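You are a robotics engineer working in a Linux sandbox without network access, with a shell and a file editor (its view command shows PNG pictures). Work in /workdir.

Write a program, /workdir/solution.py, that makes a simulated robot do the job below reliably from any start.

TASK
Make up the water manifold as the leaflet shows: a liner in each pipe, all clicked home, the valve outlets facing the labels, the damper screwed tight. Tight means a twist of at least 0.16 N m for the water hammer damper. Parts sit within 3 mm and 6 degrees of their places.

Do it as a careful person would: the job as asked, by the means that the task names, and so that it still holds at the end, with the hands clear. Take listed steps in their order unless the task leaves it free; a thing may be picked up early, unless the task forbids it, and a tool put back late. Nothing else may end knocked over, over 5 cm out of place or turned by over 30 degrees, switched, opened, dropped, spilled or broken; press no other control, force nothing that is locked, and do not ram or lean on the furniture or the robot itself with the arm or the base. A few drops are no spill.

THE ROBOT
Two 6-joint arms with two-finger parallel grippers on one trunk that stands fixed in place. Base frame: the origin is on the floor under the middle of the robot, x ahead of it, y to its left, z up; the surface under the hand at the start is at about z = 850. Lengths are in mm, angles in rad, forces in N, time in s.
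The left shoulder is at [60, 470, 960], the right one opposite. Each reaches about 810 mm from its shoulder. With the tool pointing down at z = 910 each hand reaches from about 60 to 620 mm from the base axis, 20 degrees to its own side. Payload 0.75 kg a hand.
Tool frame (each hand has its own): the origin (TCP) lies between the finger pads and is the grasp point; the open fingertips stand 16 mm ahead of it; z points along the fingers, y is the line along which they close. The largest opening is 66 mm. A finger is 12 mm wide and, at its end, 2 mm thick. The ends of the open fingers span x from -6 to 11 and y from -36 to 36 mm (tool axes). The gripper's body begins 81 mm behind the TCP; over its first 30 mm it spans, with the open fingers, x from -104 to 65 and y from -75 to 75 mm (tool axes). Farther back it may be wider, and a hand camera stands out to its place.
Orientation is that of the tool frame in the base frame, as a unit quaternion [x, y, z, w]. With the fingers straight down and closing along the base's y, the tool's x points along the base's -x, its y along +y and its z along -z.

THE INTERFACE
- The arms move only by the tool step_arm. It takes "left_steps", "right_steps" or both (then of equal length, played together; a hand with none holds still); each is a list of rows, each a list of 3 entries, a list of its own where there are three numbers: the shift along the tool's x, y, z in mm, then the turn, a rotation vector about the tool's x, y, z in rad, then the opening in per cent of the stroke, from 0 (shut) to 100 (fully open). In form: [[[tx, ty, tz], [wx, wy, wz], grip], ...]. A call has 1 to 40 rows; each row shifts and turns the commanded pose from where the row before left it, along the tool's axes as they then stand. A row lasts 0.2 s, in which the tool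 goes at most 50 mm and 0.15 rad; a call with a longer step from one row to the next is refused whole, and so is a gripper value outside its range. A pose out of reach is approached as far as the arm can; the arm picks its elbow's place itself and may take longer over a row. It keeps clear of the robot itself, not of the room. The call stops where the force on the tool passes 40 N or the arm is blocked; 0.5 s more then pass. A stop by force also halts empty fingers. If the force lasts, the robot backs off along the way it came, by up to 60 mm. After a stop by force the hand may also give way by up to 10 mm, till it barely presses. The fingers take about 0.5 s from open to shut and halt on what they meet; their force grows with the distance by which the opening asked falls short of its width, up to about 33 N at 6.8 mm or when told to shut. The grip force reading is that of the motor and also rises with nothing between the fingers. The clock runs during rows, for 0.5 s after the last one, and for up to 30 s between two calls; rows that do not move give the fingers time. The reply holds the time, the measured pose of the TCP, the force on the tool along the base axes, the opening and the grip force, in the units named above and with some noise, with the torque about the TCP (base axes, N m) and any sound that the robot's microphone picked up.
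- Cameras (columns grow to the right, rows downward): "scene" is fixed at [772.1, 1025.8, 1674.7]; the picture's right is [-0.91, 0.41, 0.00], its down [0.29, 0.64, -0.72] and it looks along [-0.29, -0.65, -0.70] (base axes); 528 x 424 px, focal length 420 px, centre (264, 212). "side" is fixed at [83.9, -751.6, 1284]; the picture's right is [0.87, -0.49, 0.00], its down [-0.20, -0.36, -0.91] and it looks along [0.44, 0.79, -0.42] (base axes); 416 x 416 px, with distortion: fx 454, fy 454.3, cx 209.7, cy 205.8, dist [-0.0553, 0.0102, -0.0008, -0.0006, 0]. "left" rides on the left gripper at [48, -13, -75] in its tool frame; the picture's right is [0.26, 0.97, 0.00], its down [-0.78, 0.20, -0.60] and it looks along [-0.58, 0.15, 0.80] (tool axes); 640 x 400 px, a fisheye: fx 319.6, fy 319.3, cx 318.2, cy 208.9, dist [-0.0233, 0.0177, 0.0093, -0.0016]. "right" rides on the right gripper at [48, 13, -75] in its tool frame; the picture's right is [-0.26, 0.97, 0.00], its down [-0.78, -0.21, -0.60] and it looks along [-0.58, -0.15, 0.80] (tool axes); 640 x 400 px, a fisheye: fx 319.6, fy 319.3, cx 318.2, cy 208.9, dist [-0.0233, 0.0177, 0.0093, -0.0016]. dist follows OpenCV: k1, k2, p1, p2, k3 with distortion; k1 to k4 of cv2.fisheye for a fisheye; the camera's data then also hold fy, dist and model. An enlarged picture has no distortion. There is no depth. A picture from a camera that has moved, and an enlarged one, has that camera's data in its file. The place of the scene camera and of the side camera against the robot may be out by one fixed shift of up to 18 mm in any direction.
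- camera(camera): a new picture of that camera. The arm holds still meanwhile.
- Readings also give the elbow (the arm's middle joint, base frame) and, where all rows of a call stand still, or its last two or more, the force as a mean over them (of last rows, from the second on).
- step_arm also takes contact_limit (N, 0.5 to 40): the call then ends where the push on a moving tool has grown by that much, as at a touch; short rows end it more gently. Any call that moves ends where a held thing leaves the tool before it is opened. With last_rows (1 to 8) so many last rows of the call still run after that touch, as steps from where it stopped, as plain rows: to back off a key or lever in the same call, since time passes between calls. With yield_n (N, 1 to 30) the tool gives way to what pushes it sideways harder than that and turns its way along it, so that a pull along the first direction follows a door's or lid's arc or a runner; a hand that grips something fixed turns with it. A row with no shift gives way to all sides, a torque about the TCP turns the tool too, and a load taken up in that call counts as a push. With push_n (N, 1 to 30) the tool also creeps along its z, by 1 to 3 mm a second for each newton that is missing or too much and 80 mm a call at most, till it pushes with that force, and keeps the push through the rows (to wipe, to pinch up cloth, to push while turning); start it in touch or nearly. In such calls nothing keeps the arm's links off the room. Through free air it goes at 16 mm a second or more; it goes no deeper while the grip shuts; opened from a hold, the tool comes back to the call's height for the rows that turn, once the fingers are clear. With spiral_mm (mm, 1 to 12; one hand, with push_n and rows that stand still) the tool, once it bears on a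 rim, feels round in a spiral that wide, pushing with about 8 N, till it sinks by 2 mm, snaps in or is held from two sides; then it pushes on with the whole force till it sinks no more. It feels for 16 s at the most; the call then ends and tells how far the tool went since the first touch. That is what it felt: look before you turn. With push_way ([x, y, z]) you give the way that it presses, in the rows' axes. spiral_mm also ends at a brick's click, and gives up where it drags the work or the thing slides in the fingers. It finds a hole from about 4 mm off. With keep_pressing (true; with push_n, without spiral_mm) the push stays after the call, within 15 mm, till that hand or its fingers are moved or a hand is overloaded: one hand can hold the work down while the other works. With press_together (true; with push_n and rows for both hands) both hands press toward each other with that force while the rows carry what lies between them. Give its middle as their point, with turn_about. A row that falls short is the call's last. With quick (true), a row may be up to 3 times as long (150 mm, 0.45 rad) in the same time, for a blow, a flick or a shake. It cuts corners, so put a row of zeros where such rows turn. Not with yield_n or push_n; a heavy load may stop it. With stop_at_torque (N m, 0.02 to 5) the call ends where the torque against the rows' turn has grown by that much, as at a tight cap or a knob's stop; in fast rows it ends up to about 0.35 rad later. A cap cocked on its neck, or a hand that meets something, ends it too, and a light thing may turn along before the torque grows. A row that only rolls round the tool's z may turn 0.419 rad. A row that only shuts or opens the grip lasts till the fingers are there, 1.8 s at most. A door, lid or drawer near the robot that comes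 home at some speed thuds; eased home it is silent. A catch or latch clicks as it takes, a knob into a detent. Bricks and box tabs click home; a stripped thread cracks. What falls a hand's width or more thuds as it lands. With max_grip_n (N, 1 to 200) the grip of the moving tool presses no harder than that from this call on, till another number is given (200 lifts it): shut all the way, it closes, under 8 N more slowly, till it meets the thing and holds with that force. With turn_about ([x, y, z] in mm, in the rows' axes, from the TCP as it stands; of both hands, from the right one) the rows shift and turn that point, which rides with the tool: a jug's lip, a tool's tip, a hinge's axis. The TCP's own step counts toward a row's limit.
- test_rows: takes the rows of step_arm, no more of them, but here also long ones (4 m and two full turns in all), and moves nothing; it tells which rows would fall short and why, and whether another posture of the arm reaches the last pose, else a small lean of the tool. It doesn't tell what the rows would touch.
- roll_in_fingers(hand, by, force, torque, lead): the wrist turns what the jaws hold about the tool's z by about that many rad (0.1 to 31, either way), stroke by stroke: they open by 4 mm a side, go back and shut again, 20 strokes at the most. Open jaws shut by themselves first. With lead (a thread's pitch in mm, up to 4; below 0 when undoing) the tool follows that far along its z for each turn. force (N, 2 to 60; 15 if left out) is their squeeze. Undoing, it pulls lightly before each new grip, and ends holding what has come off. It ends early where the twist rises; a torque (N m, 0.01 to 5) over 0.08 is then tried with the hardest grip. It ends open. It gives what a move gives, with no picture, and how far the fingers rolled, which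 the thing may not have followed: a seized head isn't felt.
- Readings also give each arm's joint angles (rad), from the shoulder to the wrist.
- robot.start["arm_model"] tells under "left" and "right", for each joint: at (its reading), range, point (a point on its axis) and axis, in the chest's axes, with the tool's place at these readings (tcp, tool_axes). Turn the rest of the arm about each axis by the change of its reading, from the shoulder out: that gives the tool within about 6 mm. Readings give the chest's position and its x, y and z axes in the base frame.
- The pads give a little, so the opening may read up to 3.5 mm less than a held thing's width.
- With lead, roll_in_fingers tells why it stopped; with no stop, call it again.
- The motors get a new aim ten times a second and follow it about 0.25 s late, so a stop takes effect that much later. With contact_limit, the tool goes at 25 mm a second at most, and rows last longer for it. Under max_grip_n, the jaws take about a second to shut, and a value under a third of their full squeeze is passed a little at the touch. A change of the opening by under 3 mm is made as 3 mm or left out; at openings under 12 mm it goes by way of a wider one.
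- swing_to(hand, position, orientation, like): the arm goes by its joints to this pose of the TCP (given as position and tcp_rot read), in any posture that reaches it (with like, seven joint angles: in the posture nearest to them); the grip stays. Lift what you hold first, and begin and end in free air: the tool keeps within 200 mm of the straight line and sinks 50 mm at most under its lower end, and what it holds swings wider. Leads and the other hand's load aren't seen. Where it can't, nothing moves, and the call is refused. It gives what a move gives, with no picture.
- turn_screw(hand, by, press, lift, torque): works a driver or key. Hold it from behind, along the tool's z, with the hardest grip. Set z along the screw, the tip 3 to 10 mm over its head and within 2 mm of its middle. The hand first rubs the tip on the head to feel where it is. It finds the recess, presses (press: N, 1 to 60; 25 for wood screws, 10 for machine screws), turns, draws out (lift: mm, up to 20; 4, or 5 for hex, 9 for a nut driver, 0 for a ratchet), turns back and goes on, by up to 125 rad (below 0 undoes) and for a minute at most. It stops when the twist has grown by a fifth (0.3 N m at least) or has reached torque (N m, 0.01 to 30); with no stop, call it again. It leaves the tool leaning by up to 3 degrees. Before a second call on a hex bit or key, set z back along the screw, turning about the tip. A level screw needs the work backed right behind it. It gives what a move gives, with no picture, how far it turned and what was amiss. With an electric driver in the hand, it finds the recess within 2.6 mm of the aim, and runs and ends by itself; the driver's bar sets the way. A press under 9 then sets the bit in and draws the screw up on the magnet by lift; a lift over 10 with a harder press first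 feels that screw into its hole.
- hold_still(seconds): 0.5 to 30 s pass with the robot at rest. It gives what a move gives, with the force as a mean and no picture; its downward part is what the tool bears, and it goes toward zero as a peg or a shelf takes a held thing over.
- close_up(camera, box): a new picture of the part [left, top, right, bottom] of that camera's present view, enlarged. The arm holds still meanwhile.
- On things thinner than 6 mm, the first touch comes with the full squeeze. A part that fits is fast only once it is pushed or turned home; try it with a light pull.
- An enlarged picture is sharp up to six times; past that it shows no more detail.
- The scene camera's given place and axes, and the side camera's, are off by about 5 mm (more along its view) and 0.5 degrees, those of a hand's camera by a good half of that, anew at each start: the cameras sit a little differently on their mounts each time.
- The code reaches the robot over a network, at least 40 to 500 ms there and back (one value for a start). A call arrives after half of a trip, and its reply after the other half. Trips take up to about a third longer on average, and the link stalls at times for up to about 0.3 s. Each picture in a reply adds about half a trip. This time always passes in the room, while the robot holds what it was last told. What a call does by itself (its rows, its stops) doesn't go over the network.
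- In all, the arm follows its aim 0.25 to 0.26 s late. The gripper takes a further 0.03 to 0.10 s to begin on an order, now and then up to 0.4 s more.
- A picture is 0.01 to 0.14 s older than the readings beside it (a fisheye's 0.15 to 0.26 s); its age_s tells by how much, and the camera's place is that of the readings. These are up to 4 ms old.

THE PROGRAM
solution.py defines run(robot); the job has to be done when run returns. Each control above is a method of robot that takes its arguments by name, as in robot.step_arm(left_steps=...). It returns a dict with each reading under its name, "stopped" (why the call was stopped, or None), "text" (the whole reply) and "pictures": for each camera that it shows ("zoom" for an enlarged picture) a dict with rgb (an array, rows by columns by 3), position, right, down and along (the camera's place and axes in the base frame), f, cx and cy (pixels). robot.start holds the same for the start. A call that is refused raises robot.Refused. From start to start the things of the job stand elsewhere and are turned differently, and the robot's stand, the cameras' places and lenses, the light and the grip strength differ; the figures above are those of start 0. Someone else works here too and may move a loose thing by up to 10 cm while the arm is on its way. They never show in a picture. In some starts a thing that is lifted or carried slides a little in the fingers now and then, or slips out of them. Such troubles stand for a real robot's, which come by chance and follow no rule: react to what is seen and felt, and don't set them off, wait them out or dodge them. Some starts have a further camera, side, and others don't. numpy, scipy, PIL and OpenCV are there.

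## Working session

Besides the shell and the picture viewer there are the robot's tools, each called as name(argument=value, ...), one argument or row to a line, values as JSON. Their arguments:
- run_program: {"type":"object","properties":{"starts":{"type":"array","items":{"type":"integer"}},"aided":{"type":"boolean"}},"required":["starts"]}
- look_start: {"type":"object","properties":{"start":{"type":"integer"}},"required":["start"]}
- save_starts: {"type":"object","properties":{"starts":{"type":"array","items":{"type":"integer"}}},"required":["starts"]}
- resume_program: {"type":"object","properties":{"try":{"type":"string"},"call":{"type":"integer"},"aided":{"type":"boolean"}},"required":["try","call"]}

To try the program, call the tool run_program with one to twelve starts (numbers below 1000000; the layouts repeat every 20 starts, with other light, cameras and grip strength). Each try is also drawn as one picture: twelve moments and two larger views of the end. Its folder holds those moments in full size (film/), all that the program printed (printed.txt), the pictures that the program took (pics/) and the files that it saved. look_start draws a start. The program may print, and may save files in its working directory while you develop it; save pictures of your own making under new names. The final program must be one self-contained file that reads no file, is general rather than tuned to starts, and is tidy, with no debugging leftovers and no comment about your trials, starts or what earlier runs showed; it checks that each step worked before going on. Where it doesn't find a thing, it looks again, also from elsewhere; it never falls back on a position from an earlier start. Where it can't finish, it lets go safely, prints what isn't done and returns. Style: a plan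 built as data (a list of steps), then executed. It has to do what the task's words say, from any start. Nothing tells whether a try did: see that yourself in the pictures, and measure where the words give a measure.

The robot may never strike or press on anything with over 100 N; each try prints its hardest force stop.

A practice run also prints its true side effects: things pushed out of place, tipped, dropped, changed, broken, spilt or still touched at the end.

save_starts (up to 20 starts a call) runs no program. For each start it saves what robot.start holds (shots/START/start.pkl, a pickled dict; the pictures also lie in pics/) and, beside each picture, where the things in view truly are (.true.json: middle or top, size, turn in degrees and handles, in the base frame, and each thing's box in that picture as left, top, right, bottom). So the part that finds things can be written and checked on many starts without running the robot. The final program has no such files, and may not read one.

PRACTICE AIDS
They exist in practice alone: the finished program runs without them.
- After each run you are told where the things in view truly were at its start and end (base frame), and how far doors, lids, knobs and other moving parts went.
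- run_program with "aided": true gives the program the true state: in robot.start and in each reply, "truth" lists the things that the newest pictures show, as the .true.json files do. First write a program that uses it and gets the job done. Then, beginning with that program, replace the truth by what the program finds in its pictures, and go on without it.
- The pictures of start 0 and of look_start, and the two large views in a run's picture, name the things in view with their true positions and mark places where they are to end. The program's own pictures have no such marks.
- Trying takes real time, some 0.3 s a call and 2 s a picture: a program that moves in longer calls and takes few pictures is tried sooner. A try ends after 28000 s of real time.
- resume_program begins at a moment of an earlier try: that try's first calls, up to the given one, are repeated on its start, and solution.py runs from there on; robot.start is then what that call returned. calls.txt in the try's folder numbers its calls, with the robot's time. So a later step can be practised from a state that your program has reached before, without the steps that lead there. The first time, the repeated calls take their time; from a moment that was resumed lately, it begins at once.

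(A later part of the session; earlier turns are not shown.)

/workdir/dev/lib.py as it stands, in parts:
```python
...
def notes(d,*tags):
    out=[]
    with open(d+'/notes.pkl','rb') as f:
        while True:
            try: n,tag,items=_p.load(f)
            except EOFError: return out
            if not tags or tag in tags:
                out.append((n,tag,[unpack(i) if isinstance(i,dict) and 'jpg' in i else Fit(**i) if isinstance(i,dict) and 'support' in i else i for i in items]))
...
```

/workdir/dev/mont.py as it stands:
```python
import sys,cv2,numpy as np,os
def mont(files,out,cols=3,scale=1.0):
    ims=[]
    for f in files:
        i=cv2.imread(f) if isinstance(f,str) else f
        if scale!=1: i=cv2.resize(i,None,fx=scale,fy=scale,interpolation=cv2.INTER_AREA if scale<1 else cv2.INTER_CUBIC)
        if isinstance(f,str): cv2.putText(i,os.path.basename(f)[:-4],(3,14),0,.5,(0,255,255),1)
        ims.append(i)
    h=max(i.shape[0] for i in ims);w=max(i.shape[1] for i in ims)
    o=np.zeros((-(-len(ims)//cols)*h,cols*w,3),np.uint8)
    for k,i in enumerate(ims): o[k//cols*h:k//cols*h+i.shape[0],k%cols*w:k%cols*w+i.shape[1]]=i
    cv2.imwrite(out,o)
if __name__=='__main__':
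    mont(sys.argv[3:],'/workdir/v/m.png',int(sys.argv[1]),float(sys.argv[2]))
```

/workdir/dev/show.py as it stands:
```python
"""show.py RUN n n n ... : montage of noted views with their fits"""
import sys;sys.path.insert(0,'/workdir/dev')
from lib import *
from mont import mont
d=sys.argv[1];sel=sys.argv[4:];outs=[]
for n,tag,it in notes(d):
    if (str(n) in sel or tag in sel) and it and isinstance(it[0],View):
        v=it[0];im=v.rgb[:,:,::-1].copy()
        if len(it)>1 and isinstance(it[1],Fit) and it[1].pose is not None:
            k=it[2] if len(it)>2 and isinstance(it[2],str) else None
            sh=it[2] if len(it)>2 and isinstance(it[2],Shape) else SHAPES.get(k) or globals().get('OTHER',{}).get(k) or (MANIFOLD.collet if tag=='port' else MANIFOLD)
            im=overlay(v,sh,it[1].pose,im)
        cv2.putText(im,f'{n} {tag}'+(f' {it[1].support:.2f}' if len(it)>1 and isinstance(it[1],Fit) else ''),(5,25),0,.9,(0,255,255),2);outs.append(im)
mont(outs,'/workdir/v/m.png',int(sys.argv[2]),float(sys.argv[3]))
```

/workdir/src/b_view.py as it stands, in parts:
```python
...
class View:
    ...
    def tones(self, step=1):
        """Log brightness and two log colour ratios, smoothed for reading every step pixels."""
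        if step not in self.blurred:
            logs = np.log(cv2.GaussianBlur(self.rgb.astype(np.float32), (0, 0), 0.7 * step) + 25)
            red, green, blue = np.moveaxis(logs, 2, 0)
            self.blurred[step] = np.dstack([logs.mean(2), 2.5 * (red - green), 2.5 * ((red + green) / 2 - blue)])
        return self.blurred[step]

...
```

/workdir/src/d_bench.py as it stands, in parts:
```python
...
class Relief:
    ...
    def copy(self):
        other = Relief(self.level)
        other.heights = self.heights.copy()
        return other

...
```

```bash
cd /workdir && grep -v " tile \| sight \| lower \| roll \| press \| tighten " runs/022_start0/notes.txt | cut -c1-230 | head -120; cat runs/022_start0/printed.txt | head -30; cat dev/det.py dev/det2.py; ls runs | tr '\n' ' '
```

```text
1 spot view fit 0.93/536
45 leaflet fit 0.73/573 [245.93 438.28 853.81] view
46 things stop end 0.94 [ 385. -373.  863.] 89; liner 0.93 [460. 166. 864.] 0; liner 0.93 [500. 161. 864.] 0; liner 0.92 [405. 157. 864.] 0; valve 0.91 [ 276. -192.  863.] 90; valve 0.88 [ 375. -297.  863.] 90; liner 0.88 [399. 26
47 STEP damper on the damper port 139.80 cp 0 call 101
48 hold damper [ 371.44 -193.79  866.28] right side 180.00 0.00 36 3.69
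49 inspect view fit 0.34/259 damper [ 2.82 -5.48 42.53  3.94  3.87  0.24]
50 TROUBLE damper on the damper port the damper is not where it was seen
53 confirm damper [ 372.   -193.41  863.03] [np.float64(0.36941120112413317)] []
55 confirm damper [ 372.   -193.41  863.03] [np.float64(0.36941120112413317), np.float64(0.4553997561053625)] [array([ 372.51, -195.35,  872.28])]
56 hold damper [ 372.51 -195.35  872.28] right side 180.00 0.00 36 3.55
57 inspect view fit 0.61/259 damper [-0.15 -0.42 41.57  6.7   3.48 -0.22]
58 second view fit 0.66/506 damper [ 0.34  0.49 -0.03  0.92 -0.61 -0.66]
59 take damper 30.80 32.00 [2.5, 1.3, 6.9]
60 seat view fit 0.73/219 damper [-103.2    38.87 -103.66  -34.05    0.79    7.7 ] [-0.8  -2.16  0.97] [1.   0.01 0.01]
61 meeting 4 408 4.74 ((330, -70, 1010), 130, 60, 30)
62 seat view fit 0.79/217 damper [-103.72   37.31 -103.95  -34.85   -1.37    8.67] [0.28 0.95 1.7 ] [ 1.    0.01 -0.01]
63 taker view fit 0.65/150 damper [ 1.05 -2.32 -0.02  3.35  2.04  0.01]
64 taker view fit 0.60/310 damper [ 2.68  0.01 -0.   -0.01  3.22  0.02]
65 take damper 30.80 33.20 [1.0, -2.5, 2.0]
66 seat view fit 0.94/160 damper [  74.54 -163.75   -0.41    1.68   -0.02   72.  ] [ 5.7   0.66 -2.96] [-0.09 -0.02 -1.  ]
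67 yaw 90.00 -0.50
68 seat view fit 0.93/159 damper [  73.44 -158.89   -1.67    7.38    0.64   69.03] [-0.94  0.63  0.38] [-0.09 -0.02 -1.  ]
69 target view fit 0.79/104  [ 0.01  0.02  0.   -0.39 -0.37  0.7 ]
105 base view fit 0.94/272 [-0.11 -0.24 -0.47 -1.88 -0.07 -1.11]
106 fitted view fit 0.96/169  damper [ 0.18  0.49 46.99 -0.22  0.2   0.61] [0.94, 0.96, 0.55, 0.51] True
107 STEP long pipe on the washer port 349.20 cp 1 call 221
108 hold long pipe [391.46 404.75 919.98] left top 270.00 25.00 113 1.45
109 inspect view fit 0.95/275 long pipe [ 1.22 -0.65 -1.01  0.6   3.08  0.8 ]
110 second view fit 0.83/549 long pipe [-0.04  0.07  0.08 -0.15 -0.14 -1.1 ]
111 take long pipe 13.60 33.00 [-0.2, -0.1, 4.2]
112 seat view fit 0.97/206 long pipe [112.85 115.15  25.08 -44.93  -1.75 109.91] [-0.7   2.01 -2.05] [ 0.43 -0.01 -0.9 ]
113 yaw 0.00 0.22
114 seat view fit 0.95/205 long pipe [112.11 113.87  24.52 -45.64   0.25 107.86] [-0.32  1.39  0.06] [ 0.43 -0.01 -0.9 ]
115 target view fit 0.71/58  [-0.   -0.    0.    0.26  0.    0.33]
135 base view fit 0.93/415 [-0.04 -0.08  1.03 -1.17 -0.68  0.37]
136 fitted view fit 0.98/292  long pipe [ 0.08  0.07  0.01 -0.19  0.1   0.03] [0.98, 0.98, 0.7, 0.69] True
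137 STEP short pipe on the sink port 398.00 cp 2 call 265
138 hold short pipe [303.9  404.96 897.98] left top 225.00 25.00 69 1.59
139 inspect view fit 0.98/189 short pipe [ 0.03 -0.58 -0.91 -2.94  1.78  0.86]
140 second view fit 0.78/376 short pipe [ 0.03 -0.02 -0.03 -0.02 -0.05 -1.49]
141 take short pipe 14.00 32.70 [-0.3, 2.4, -0.3]
142 seat view fit 0.76/198 short pipe [154.59  65.23  32.11 -25.04   2.77  69.63] [-2.99 -1.96  2.86] [ 0.42 -0.   -0.91]
143 yaw 15.00 0.19
144 seat view fit 0.95/178 short pipe [153.9   64.93  33.61 -28.03   0.81  72.49] [ 1.76  1.84 -5.16] [ 0.42 -0.03 -0.91]
145 target view fit 0.68/67  [ 0.03  0.02 -0.    0.04  1.12  0.23]
162 base view fit 0.91/290 [-0.06 -0.07 -0.01  0.16  1.    0.48]
163 fitted view fit 0.98/204  short pipe [ 0.11  0.38  0.01 -0.21 -0.12  0.02] [0.98, 0.98, 0.56, 0.56] True
164 STEP short pipe on the dishes port 451.10 cp 3 call 308
165 hold short pipe [346.98 405.1  897.98] left top 285.00 25.00 69 1.63
166 inspect view fit 0.95/201 short pipe [ 0.32  0.49  0.06 -6.76  4.18  2.38]
167 second view fit 0.78/388 short pipe [-0.37 -0.18  0.16  0.1  -0.38 -2.56]
168 take short pipe 13.20 32.90 [3.0, -1.8, 0.1]
169 seat view fit 0.94/156 short pipe [ 96.97 125.72  21.75 -28.26   0.65  68.77] [ 0.46 -0.04 -1.21] [ 0.43 -0.02 -0.9 ]
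170 yaw 270.00 0.36
171 seat view fit 0.91/153 short pipe [ 96.68 125.06  20.14 -27.81   0.62  67.56] [ 0.35 -1.12 -0.04] [ 0.42 -0.01 -0.91]
172 target view fit 0.74/65  [ 0.02 -0.04  0.   -1.39  1.16  0.31]
197 base view fit 0.87/314 [ 0.27 -0.13  0.15 -0.8   0.13  0.18]
198 fitted view fit 0.99/205  short pipe [ 0.52  0.35  0.01 -0.07  0.1   0.17] [0.99, 0.98, 0.56, 0.56] True
199 STEP pipe stub on the spare port 503.60 cp 4 call 357
200 hold pipe stub [414.71 309.78 857.78] left side 180.00 0.00 42 9.76
201 inspect view fit 0.91/237 pipe stub [-0.13 -0.54 -0.    1.51  1.19 -0.58]
202 marks 0.38467193 4.463345
203 second view fit 0.89/480 pipe stub [-0.07 -0.42 -0.01 -0.77  0.02  0.24]
204 take pipe stub 14.00 32.90 [-4.6, 2.0, 13.3]
205 seat view fit 0.96/150 pipe stub [-128.06    0.17 -126.44  -40.45   -1.13    9.71] [ 0.11 -0.15 -0.39] [ 1.    0.01 -0.  ]
206 set down pipe stub left 0 [270. -48.] 20.00 4.95
207 seat view fit 0.93/151 pipe stub [-127.31   -0.3  -126.8   -40.34   -1.28    9.32] [0.68 1.88 0.28] [ 1.    0.   -0.01]
222 hold pipe stub [271.24 -51.68 857.88] right side 180.00 0.00 50 5.64
223 inspect view fit 0.93/237 pipe stub [ 0.11 -0.51  0.    4.32  0.98 -0.55]
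224 marks 0.30939388 4.236782
225 second view fit 0.86/476 pipe stub [ 0.12 -0.84  0.   -0.86  0.14  0.34]
226 take pipe stub 12.80 32.90 [-2.0, -5.4, 15.6]
227 seat view fit 0.94/138 pipe stub [-128.17    1.38 -125.52  -47.93    1.37   11.57] [-1.17 -2.08 -1.2 ] [ 1.    0.02 -0.01]
228 set down pipe stub right 0 [270. -48.] 20.00 3.55
229 seat view fit 0.94/138 pipe stub [-126.52    0.25 -125.7   -49.11   -0.71   10.37] [-0.45  0.23 -0.11] [ 1.    0.02 -0.  ]
236 hold pipe stub [271.17 -47.07 857.85] right side 180.00 0.00 50 5.05
237 inspect view fit 0.93/236 pipe stub [-0.3  -0.44  0.    4.08  1.16 -0.49]
238 marks 0.34432268 4.024044
239 second view fit 0.90/477 pipe stub [ 0.07 -0.59  0.01 -0.72  0.05  0.28]
240 take pipe stub 13.60 32.60 [0.8, -0.3, 16.2]
241 seat view fit 0.93/146 pipe stub [-127.97    1.27 -125.82  -47.2     0.79   11.53] [-0.4   0.   -0.83] [ 1.   -0.01 -0.01]
242 set down pipe stub right 0 [270. -48.] 20.00 4.08
243 seat view fit 0.93/143 pipe stub [-127.73    1.61 -126.27  -47.61    0.79   10.7 ] [-0.31 -0.25 -0.1 ] [ 1.   -0.01 -0.01]
251 hold pipe stub [272.17 -45.77 858.06] right side 180.00 0.00 50 5.13
252 inspect view fit 0.93/236 pipe stub [ 0.42 -0.84  0.    4.84  0.25 -0.23]
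253 marks 0.6611624 4.184571
254 second view fit 0.91/476 pipe stub [ 0.07 -0.28  0.   -0.67  0.05  0.27]
255 take pipe stub 13.60 33.40 [-3.9, -11.5, 21.0]
256 seat view fit 0.93/146 pipe stub [-128.25    1.32 -126.1   -47.87    0.5    12.15] [ 0.04 -0.22 -0.71] [ 1.   -0.01 -0.02]
257 set down pipe stub right 0 [270. -48.] 20.00 4.10
258 seat view fit 0.94/147 pipe stub [-128.26    1.53 -126.1   -47.83    0.28   11.44] [ 0.33  0.35 -0.21] [ 1.   -0.01 -0.02]
268 TROUBLE pipe stub on the spare port the pipe stub could not be taken by its top
269 hold pipe stub [270.9  -46.43 857.98] right side 180.00 0.00 50 5.11
270 inspect view fit 0.93/237 pipe stub [ 0.35 -0.66  0.    4.44  0.26 -0.54]
271 marks 0.7429433 4.338303
272 second view fit 0.84/477 pipe stub [ 0.16 -0.42 -0.   -0.43  0.3   0.27]
273 take pipe stub 13.60 33.00 [-4.5, -11.7, 27.4]
274 seat view fit 0.93/146 pipe stub [-128.45    0.36 -126.03  -47.61    0.68   12.25] [-0.28  0.41 -1.03] [ 1.   -0.01 -0.02]
275 set down pipe stub right 0 [270. -48.] 20.00 4.05
276 seat view fit 0.94/147 pipe stub [128.16  -1.08 125.89 -47.89   1.09  11.22] [ 0.22 -0.52  0.15] [ 1.   -0.01 -0.02]
284 hold pipe stub [271.69 -46.39 858.07] right side 180.00 0.00 50 5.45
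285 inspect view fit 0.93/236 pipe stub [ 0.68 -0.83  0.01  4.87  0.28 -1.26]
286 marks 0.37354374 4.377119
287 second view fit 0.87/478 pipe stub [ 0.13 -0.75  0.01 -1.14  0.07  0.41]
288 take pipe stub 13.60 33.50 [1.4, 0.7, 12.5]
289 seat view fit 0.93/147 pipe stub [128.58  -0.39 125.92 -47.74  -1.18  11.45] [-0.    1.28 -1.14] [1.   0.01 0.  ]
290 set down pipe stub right 0 [270. -48.] 20.00 4.11
291 seat view fit 0.92/147 pipe stub [-127.16   -0.64 -127.33  -47.75    0.1    10.31] [ 0.22 -0.14  0.43] [ 1.    0.01 -0.  ]
298 hold pipe stub [269.82 -47.29 857.87] right side 180.00 0.00 50 5.04
299 inspect view fit 0.93/238 pipe stub [ 0.14 -0.41  0.    4.06  0.09 -0.82]
300 marks 0.3140421 4.49567
301 second view fit 0.84/478 pipe stub [ 0.19 -0.41 -0.   -0.28  0.3   0.2 ]
302 take pipe stub 13.60 33.20 [-3.6, -10.7, 16.9]
303 seat view fit 0.93/146 pipe stub [128.06   0.28 125.89 -47.59  -2.06  12.16] [-0.7   2.   -0.88] [ 1.    0.01 -0.02]
304 set down pipe stub right 0 [270. -48.] 20.00 4.07
305 seat view fit 0.92/144 pipe stub [128.12   2.06 125.84 -48.29  -0.07  11.28] [-0.23 -0.19  0.09] [ 1.    0.01 -0.02]
313 hold pipe stub [271.25 -47.41 857.83] right side 180.00 0.00 50 5.05
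314 inspect view fit 0.93/240 pipe stub [ 0.08 -0.4   0.    4.1   0.77 -0.29]
315 marks 0.21056843 4.4203315
316 second view fit 0.90/481 pipe stub [ 0.11 -0.36  0.01 -0.7   0.11  0.29]
damper on the damper port: the damper is not where it was seen
pipe stub on the spare port: the pipe stub could not be taken by its top
pipe stub on the spare port: the pipe stub could not be taken by its top
pipe stub on the spare port: the pipe stub could not be taken by its top
pipe stub on the spare port: the pipe stub could not be taken by its top
pipe stub on the spare port: the pipe stub could not be taken by its top
pipe stub on the spare port: the jaws did not get the pipe stub
pipe stub on the spare port: the jaws did not get the pipe stub
pipe stub on the spare port: the pipe stub could not be taken by its top
stopped: 8 attempts failed
not done: pipe stub on the spare port; liner on the sink port; liner on the washer port; liner on the dishes port; liner on the spare port; stop end on the spare port; valve on the sink port; valve on the dishes port; valve on the washer port; blue wheel on the sink port; yellow wheel on the dishes port; green wheel on the washer port
import sys,json,glob,time,pickle;sys.path.insert(0,'/workdir/dev')
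from lib import *
from mont import mont
NAMES={'pipe liner':'liner','appliance valve':'valve','blue handwheel':'blue wheel','green handwheel':'green wheel','yellow handwheel':'yellow wheel'}
def truth(start):
    out={}
    for f in glob.glob(f'/workdir/shots/{start%20}/pics/*.true.json'):
        for t in json.load(open(f))['things']:
            c=t.get('centre') or t.get('middle');out[(t['name'],tuple(c))]=(NAMES.get(t['name'],t['name']),np.array(c,float),t)
    return list(out.values())
def tiles(d):
    vs=[it[0] for n,t,it in notes(d,'tile')]
    for side in('left','right'):
        w=wood_tone([v for v in vs if v.arm.side==side])
        for v in vs:
            if v.arm.side==side: v.arm.wood=w
    return vs
if __name__=='__main__':
    d=sys.argv[1];st=int(d.split('start')[1]);T=truth(st);vs=tiles(d);ims=[];good={};bad=[]
    t0=time.time()
    for i,v in enumerate(vs):
        ss=sight_parts(v,list(RESTS),850.5);im=v.rgb[:,:,::-1].copy()
        for s in sorted(ss,key=lambda s:s.quality):
            m=[j for j,t in enumerate(T) if t[0]==s.kind and norm(t[1][:2]-s.middle[:2])<16]
            txt=f'{i}:{s.colour:.2f}*{s.support:.2f}/{angle(s.pose[:3,2],Z)/DEG:.0f}'
            if m: good.setdefault(m[0],[]).append(txt)
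            else: bad.append((s.quality,s.kind,txt,s.middle.round()))
            overlay(v,SHAPES[s.kind],s.pose,im,(0,255,0) if m else (255,0,255))
            cv2.putText(im,f'{s.kind[:7]} {s.quality:.2f}',tuple(int(x) for x in v.project(s.middle)+(10,np.random.uniform(-25,25))),0,.6,(0,120,0) if m else (255,0,255),2)
        ims.append(im)
    print('time',time.time()-t0)
    for j,t in enumerate(T): print(t[0],t[1],good.get(j))
    for b in sorted(bad,key=lambda b:-b[0])[:14]: print('  other %.2f'%b[0],*b[1:])
    mont(ims,'/workdir/v/m.png',4,.62)
import sys;sys.path.insert(0,'/workdir/dev')
from det import *
def load(d):
    N=notes(d,'wide','cal');M=N[0][2][0];ws=[it[0] for n,t,it in N[1:]]
    g=np.mgrid[190:420:6,M[1,3]+200:M[1,3]+480:6].reshape(2,-1).T
    L=find_leaflet(ws,np.c_[g,np.full(len(g),M[2,3])]);vs=tiles(d);arms={}
    for v in vs: v.screens=[(MANIFOLD.board,M),(MANIFOLD.body,M),(LEAFLET,L.pose)];v.arm=arms.setdefault(v.arm.side,v.arm)
    return M,L,vs
if __name__=='__main__':
  for d in sys.argv[1:]:
    st=int(d.split('start')[1]);T=truth(st);M,L,vs=load(d);t0=time.time()
    ss=[s for v in vs for s in sight_parts(v,list(RESTS),M[2,3])];t1=time.time()
    things,rest=agreed(ss,[]);print(d,f'leaflet {L.support:.2f}',L.pose[:3,3],f'time {t1-t0:.0f} {time.time()-t1:.0f}',len(ss))
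    used=set();line=[]
    for t in sorted(things,key=lambda t:t.kind):
        m=[j for j,x in enumerate(T) if x[0]==t.kind and norm(x[1][:2]-t.middle[:2])<18];used|=set(m)
        line.append(f"{'' if m or t.kind=='damper' else '!!'}{t.kind} {t.quality:.2f}/{angle(t.pose[:3,2],Z)/DEG:.0f}/{t.middle[2]-T[m[0]][1][2]:.0f}" if m else f"??{t.kind} {t.quality:.2f}/{angle(t.pose[:3,2],Z)/DEG:.0f} {t.middle.round()}")
    print('  ',' | '.join(line));print('   MISSED',[(x[0],x[1]) for j,x in enumerate(T) if j not in used and 'manif' not in x[0]])
    print('   rest',[(s.kind,f'{s.colour:.2f}*{s.support:.2f}',s.middle.round().tolist()) for s in sorted(rest,key=lambda s:-s.quality)[:4]])
002_start2 003_start1 004_start0 005_start0 006_start0 006_start9 007_start0 008_start0 009_start11 009_start13 009_start14 009_start17 009_start19 009_start2 010_start0 011_start0 012_start0 013_start0 014_start0 015_start0 016_start0 017_start0 018_start0 019_start0 020_start0 021_start16 021_start5 021_start7 021_start8 022_start0 022_start9 old_009_7 
```

```bash
cd /workdir && grep -v " tile \| sight \| lower \| roll \| press \| tighten " runs/022_start9/notes.txt | cut -c1-230 | head -60; ls runs/022_start9 runs/022_start9/film; ls shots | tr '\n' ' '
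```

```text
1 spot view fit 0.86/545
45 leaflet fit 0.69/516 [236.17 466.6  848.62] view
47 confirm long pipe [396.63 404.5  928.23] [np.float64(0.7399612769960796)] []
49 confirm long pipe [396.63 404.5  928.23] [np.float64(0.7399612769960796), np.float64(0.7079667065526964), np.float64(0.44038164279789915)] [array([396.54, 404.3 , 919.28])]
51 confirm yellow wheel [253.56 -81.07 860.46] [np.float64(0.816173834084173)] []
53 confirm yellow wheel [253.56 -81.07 860.46] [np.float64(0.816173834084173), np.float64(0.631724594184238), np.float64(0.3099611021605235), np.float64(0.32696867254920803)] [array([253.18, -81.67, 860.92])]
54 things stop end 0.93 [ 418. -194.  862.] 89; green wheel 0.84 [ 260. -201.  861.] 0; liner 0.82 [440. 190. 863.] 0; liner 0.81 [433.  64. 863.] 0; valve 0.80 [403. -92. 862.] 90; valve 0.80 [ 315. -394.  862.] 90; blue wheel 0.
55 STEP damper on the damper port 185.00 cp 0 call 108
56 hold damper [ 397.24 -329.88  865.57] right side 180.00 0.00 36 5.59
57 inspect view fit 0.33/259 damper [-2.   -4.52 44.35  6.03  0.92 -1.51]
58 TROUBLE damper on the damper port the damper is not where it was seen
66 confirm damper [ 396.25 -329.17  865.02] [np.float64(0.49653867445741084), np.float64(0.33214098989916746)] []
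68 confirm damper [ 396.25 -329.17  865.02] [np.float64(0.49653867445741084), np.float64(0.33214098989916746)] []
runs/022_start9:
calls.txt
cp_0.pkl
film
film.png
moves.txt
notes.pkl
notes.txt
pics
printed.txt
solution.py

runs/022_start9/film:
00_0s.png
01_20s.png
02_38s.png
03_60s.png
04_85s.png
05_102s.png
06_124s.png
07_174s.png
08_208s.png
09_250s.png
10_294s.png
11_332s.png
0 1 10 11 12 13 14 15 16 17 18 19 2 3 5 6 7 8 9 
```

```bash
cd /workdir && python3 - <<'E'
import sys;sys.path.insert(0,'/workdir/dev')
from lib import *
from mont import mont
ims=[]
for d,sel in (('runs/022_start0',(49,57,58,60,62,63,64,66)),('runs/022_start9',(57,))):
    for n,t,it in notes(d):
        if n in sel: 
            im=it[0].rgb[:,:,::-1].copy();cv2.putText(im,f'{n} {t}',(5,25),0,.9,(0,255,255),2);ims.append(im)
mont(ims,'/workdir/v/m.png',3,.75)
E
```

```text
(no output)
```

View /workdir/v/m.png

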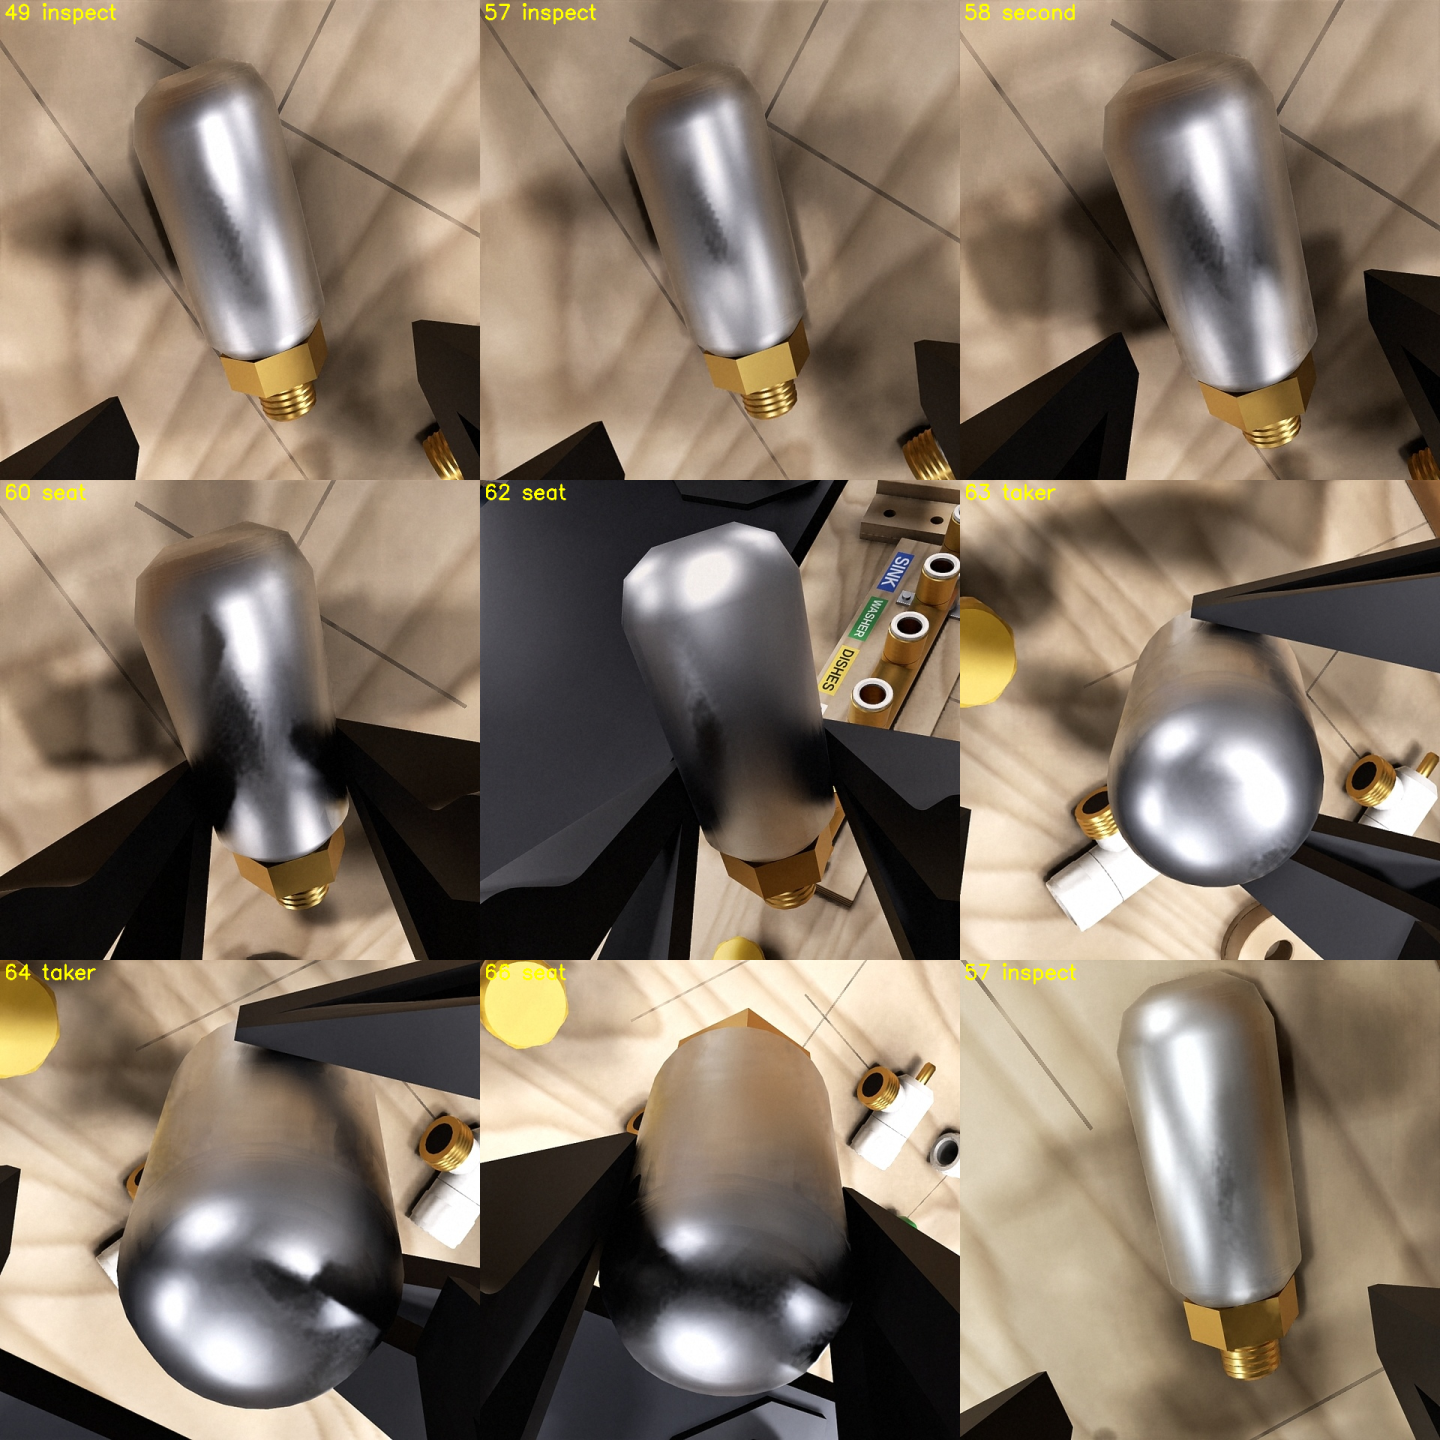

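```bash
cd /workdir && python3 dev/show.py runs/022_start0 3 .75 57 58 60 62 63 64 66 68 106
```

```text
(no output)
```

View /workdir/v/m.png

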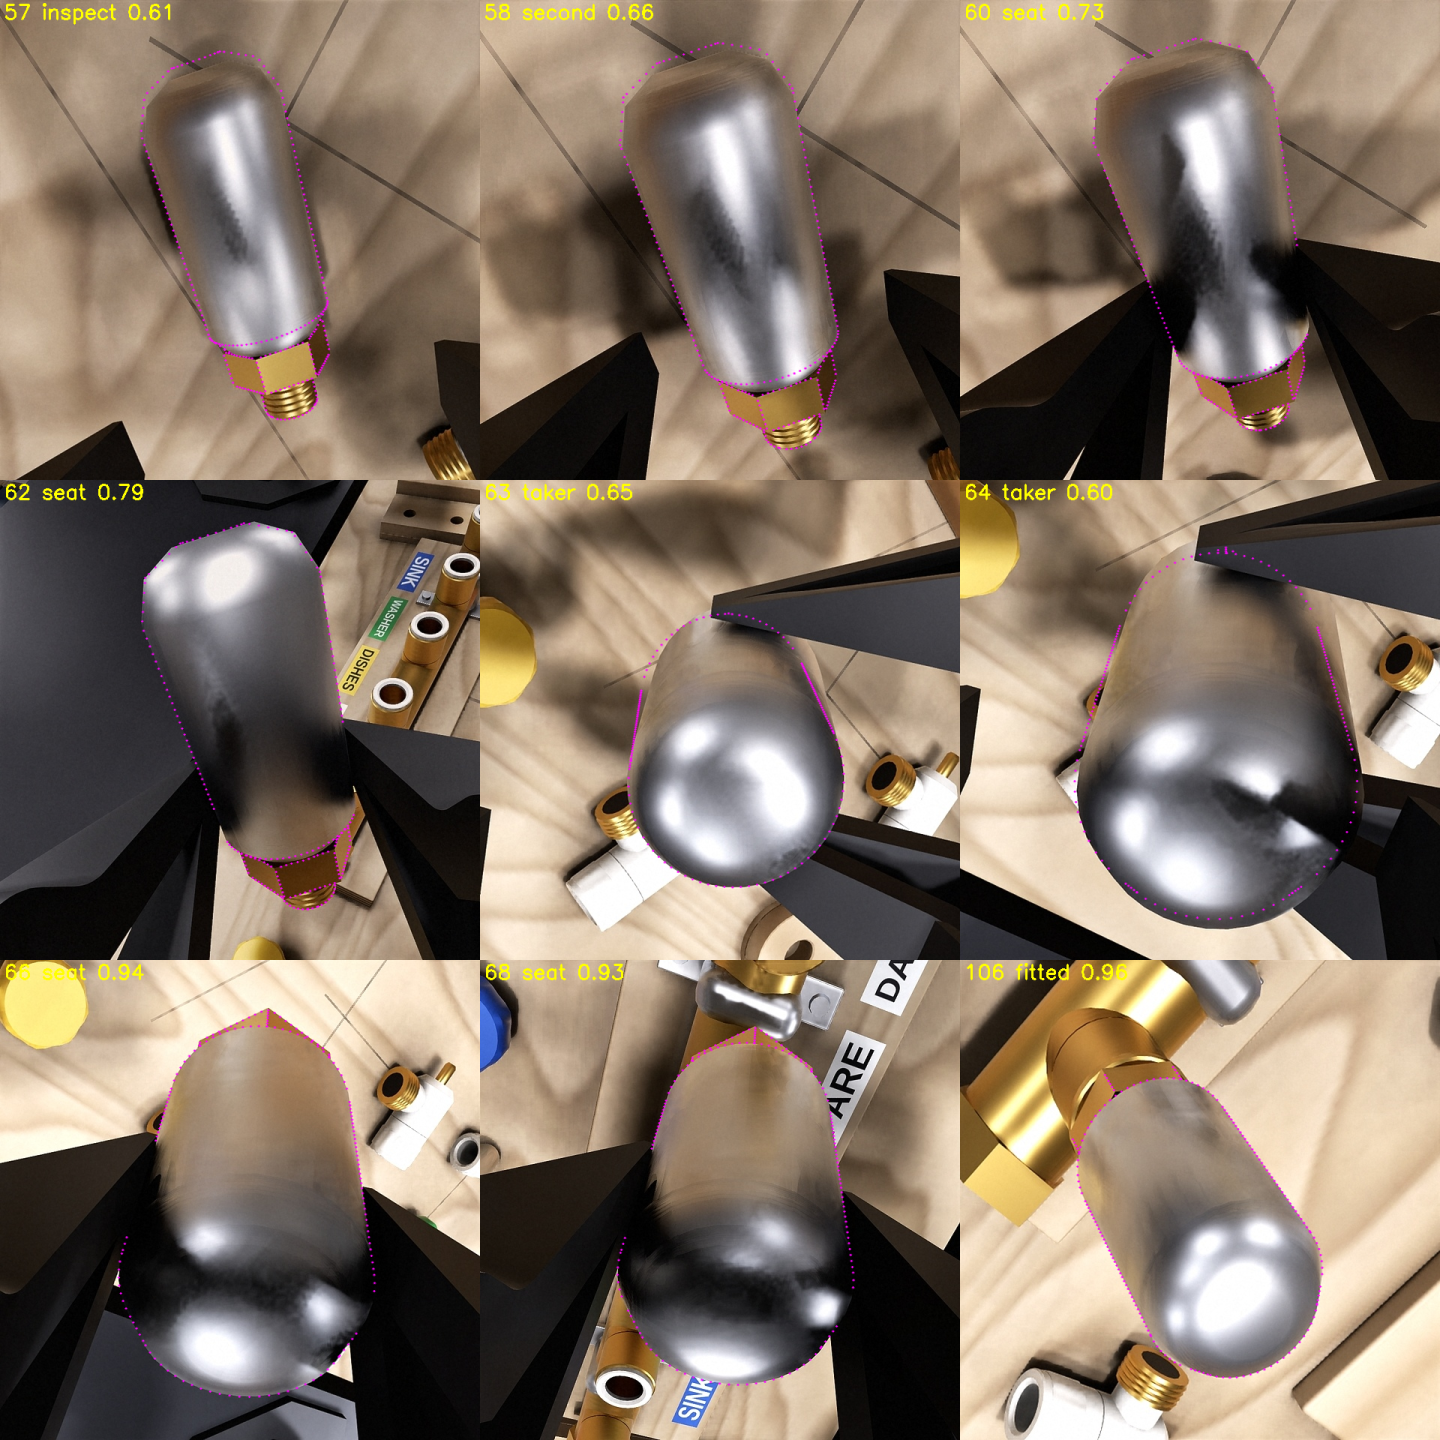

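```bash
cd /workdir && cat > dev/t_crisp.py <<'E'
import sys;sys.path.insert(0,'/workdir/dev')
from lib import *
from mont import mont
ims=[]
for d,sel in (('runs/022_start0',(49,58,60,63,64,53,55)),('runs/022_start9',(57,65))):
    for n,t,it in notes(d):
        if n in sel or (n+1 in sel and t=='tile'):
            if not isinstance(it[0],View): continue
            v=it[0];T=v.tones(1);T=cv2.GaussianBlur(T,(0,0),.7)
            H=T-cv2.GaussianBlur(T,(0,0),2.5)
            g=np.sqrt((cv2.Sobel(H,-1,1,0)**2+cv2.Sobel(H,-1,0,1)**2).sum(2))/8
            print(n,t,np.percentile(g,[25,50,75,90])*1000)
            im=np.repeat(np.clip(g/0.012*255,0,255).astype(np.uint8)[...,None],3,2);cv2.putText(im,f'{n} {t}',(5,25),0,.9,(0,255,255),2);ims.append(im)
mont(ims,'/workdir/v/m.png',3,.75)
E
python3 dev/t_crisp.py
```

```text
49 inspect [ 4.34  6.83 11.11 23.12]
52 tile [ 3.83  6.02  9.75 25.27]
54 tile [ 4.06  6.56 11.01 30.75]
58 second [ 5.18  8.63 15.52 34.5 ]
60 seat [ 5.38  9.6  20.7  41.49]
63 taker [ 4.2   6.95 13.65 46.15]
64 taker [ 4.5   7.89 16.88 45.27]
57 inspect [ 3.66  6.    9.94 19.81]
64 tile [ 4.1   6.71 12.39 32.38]
65 tile [ 3.3   5.39  8.87 22.04]
```

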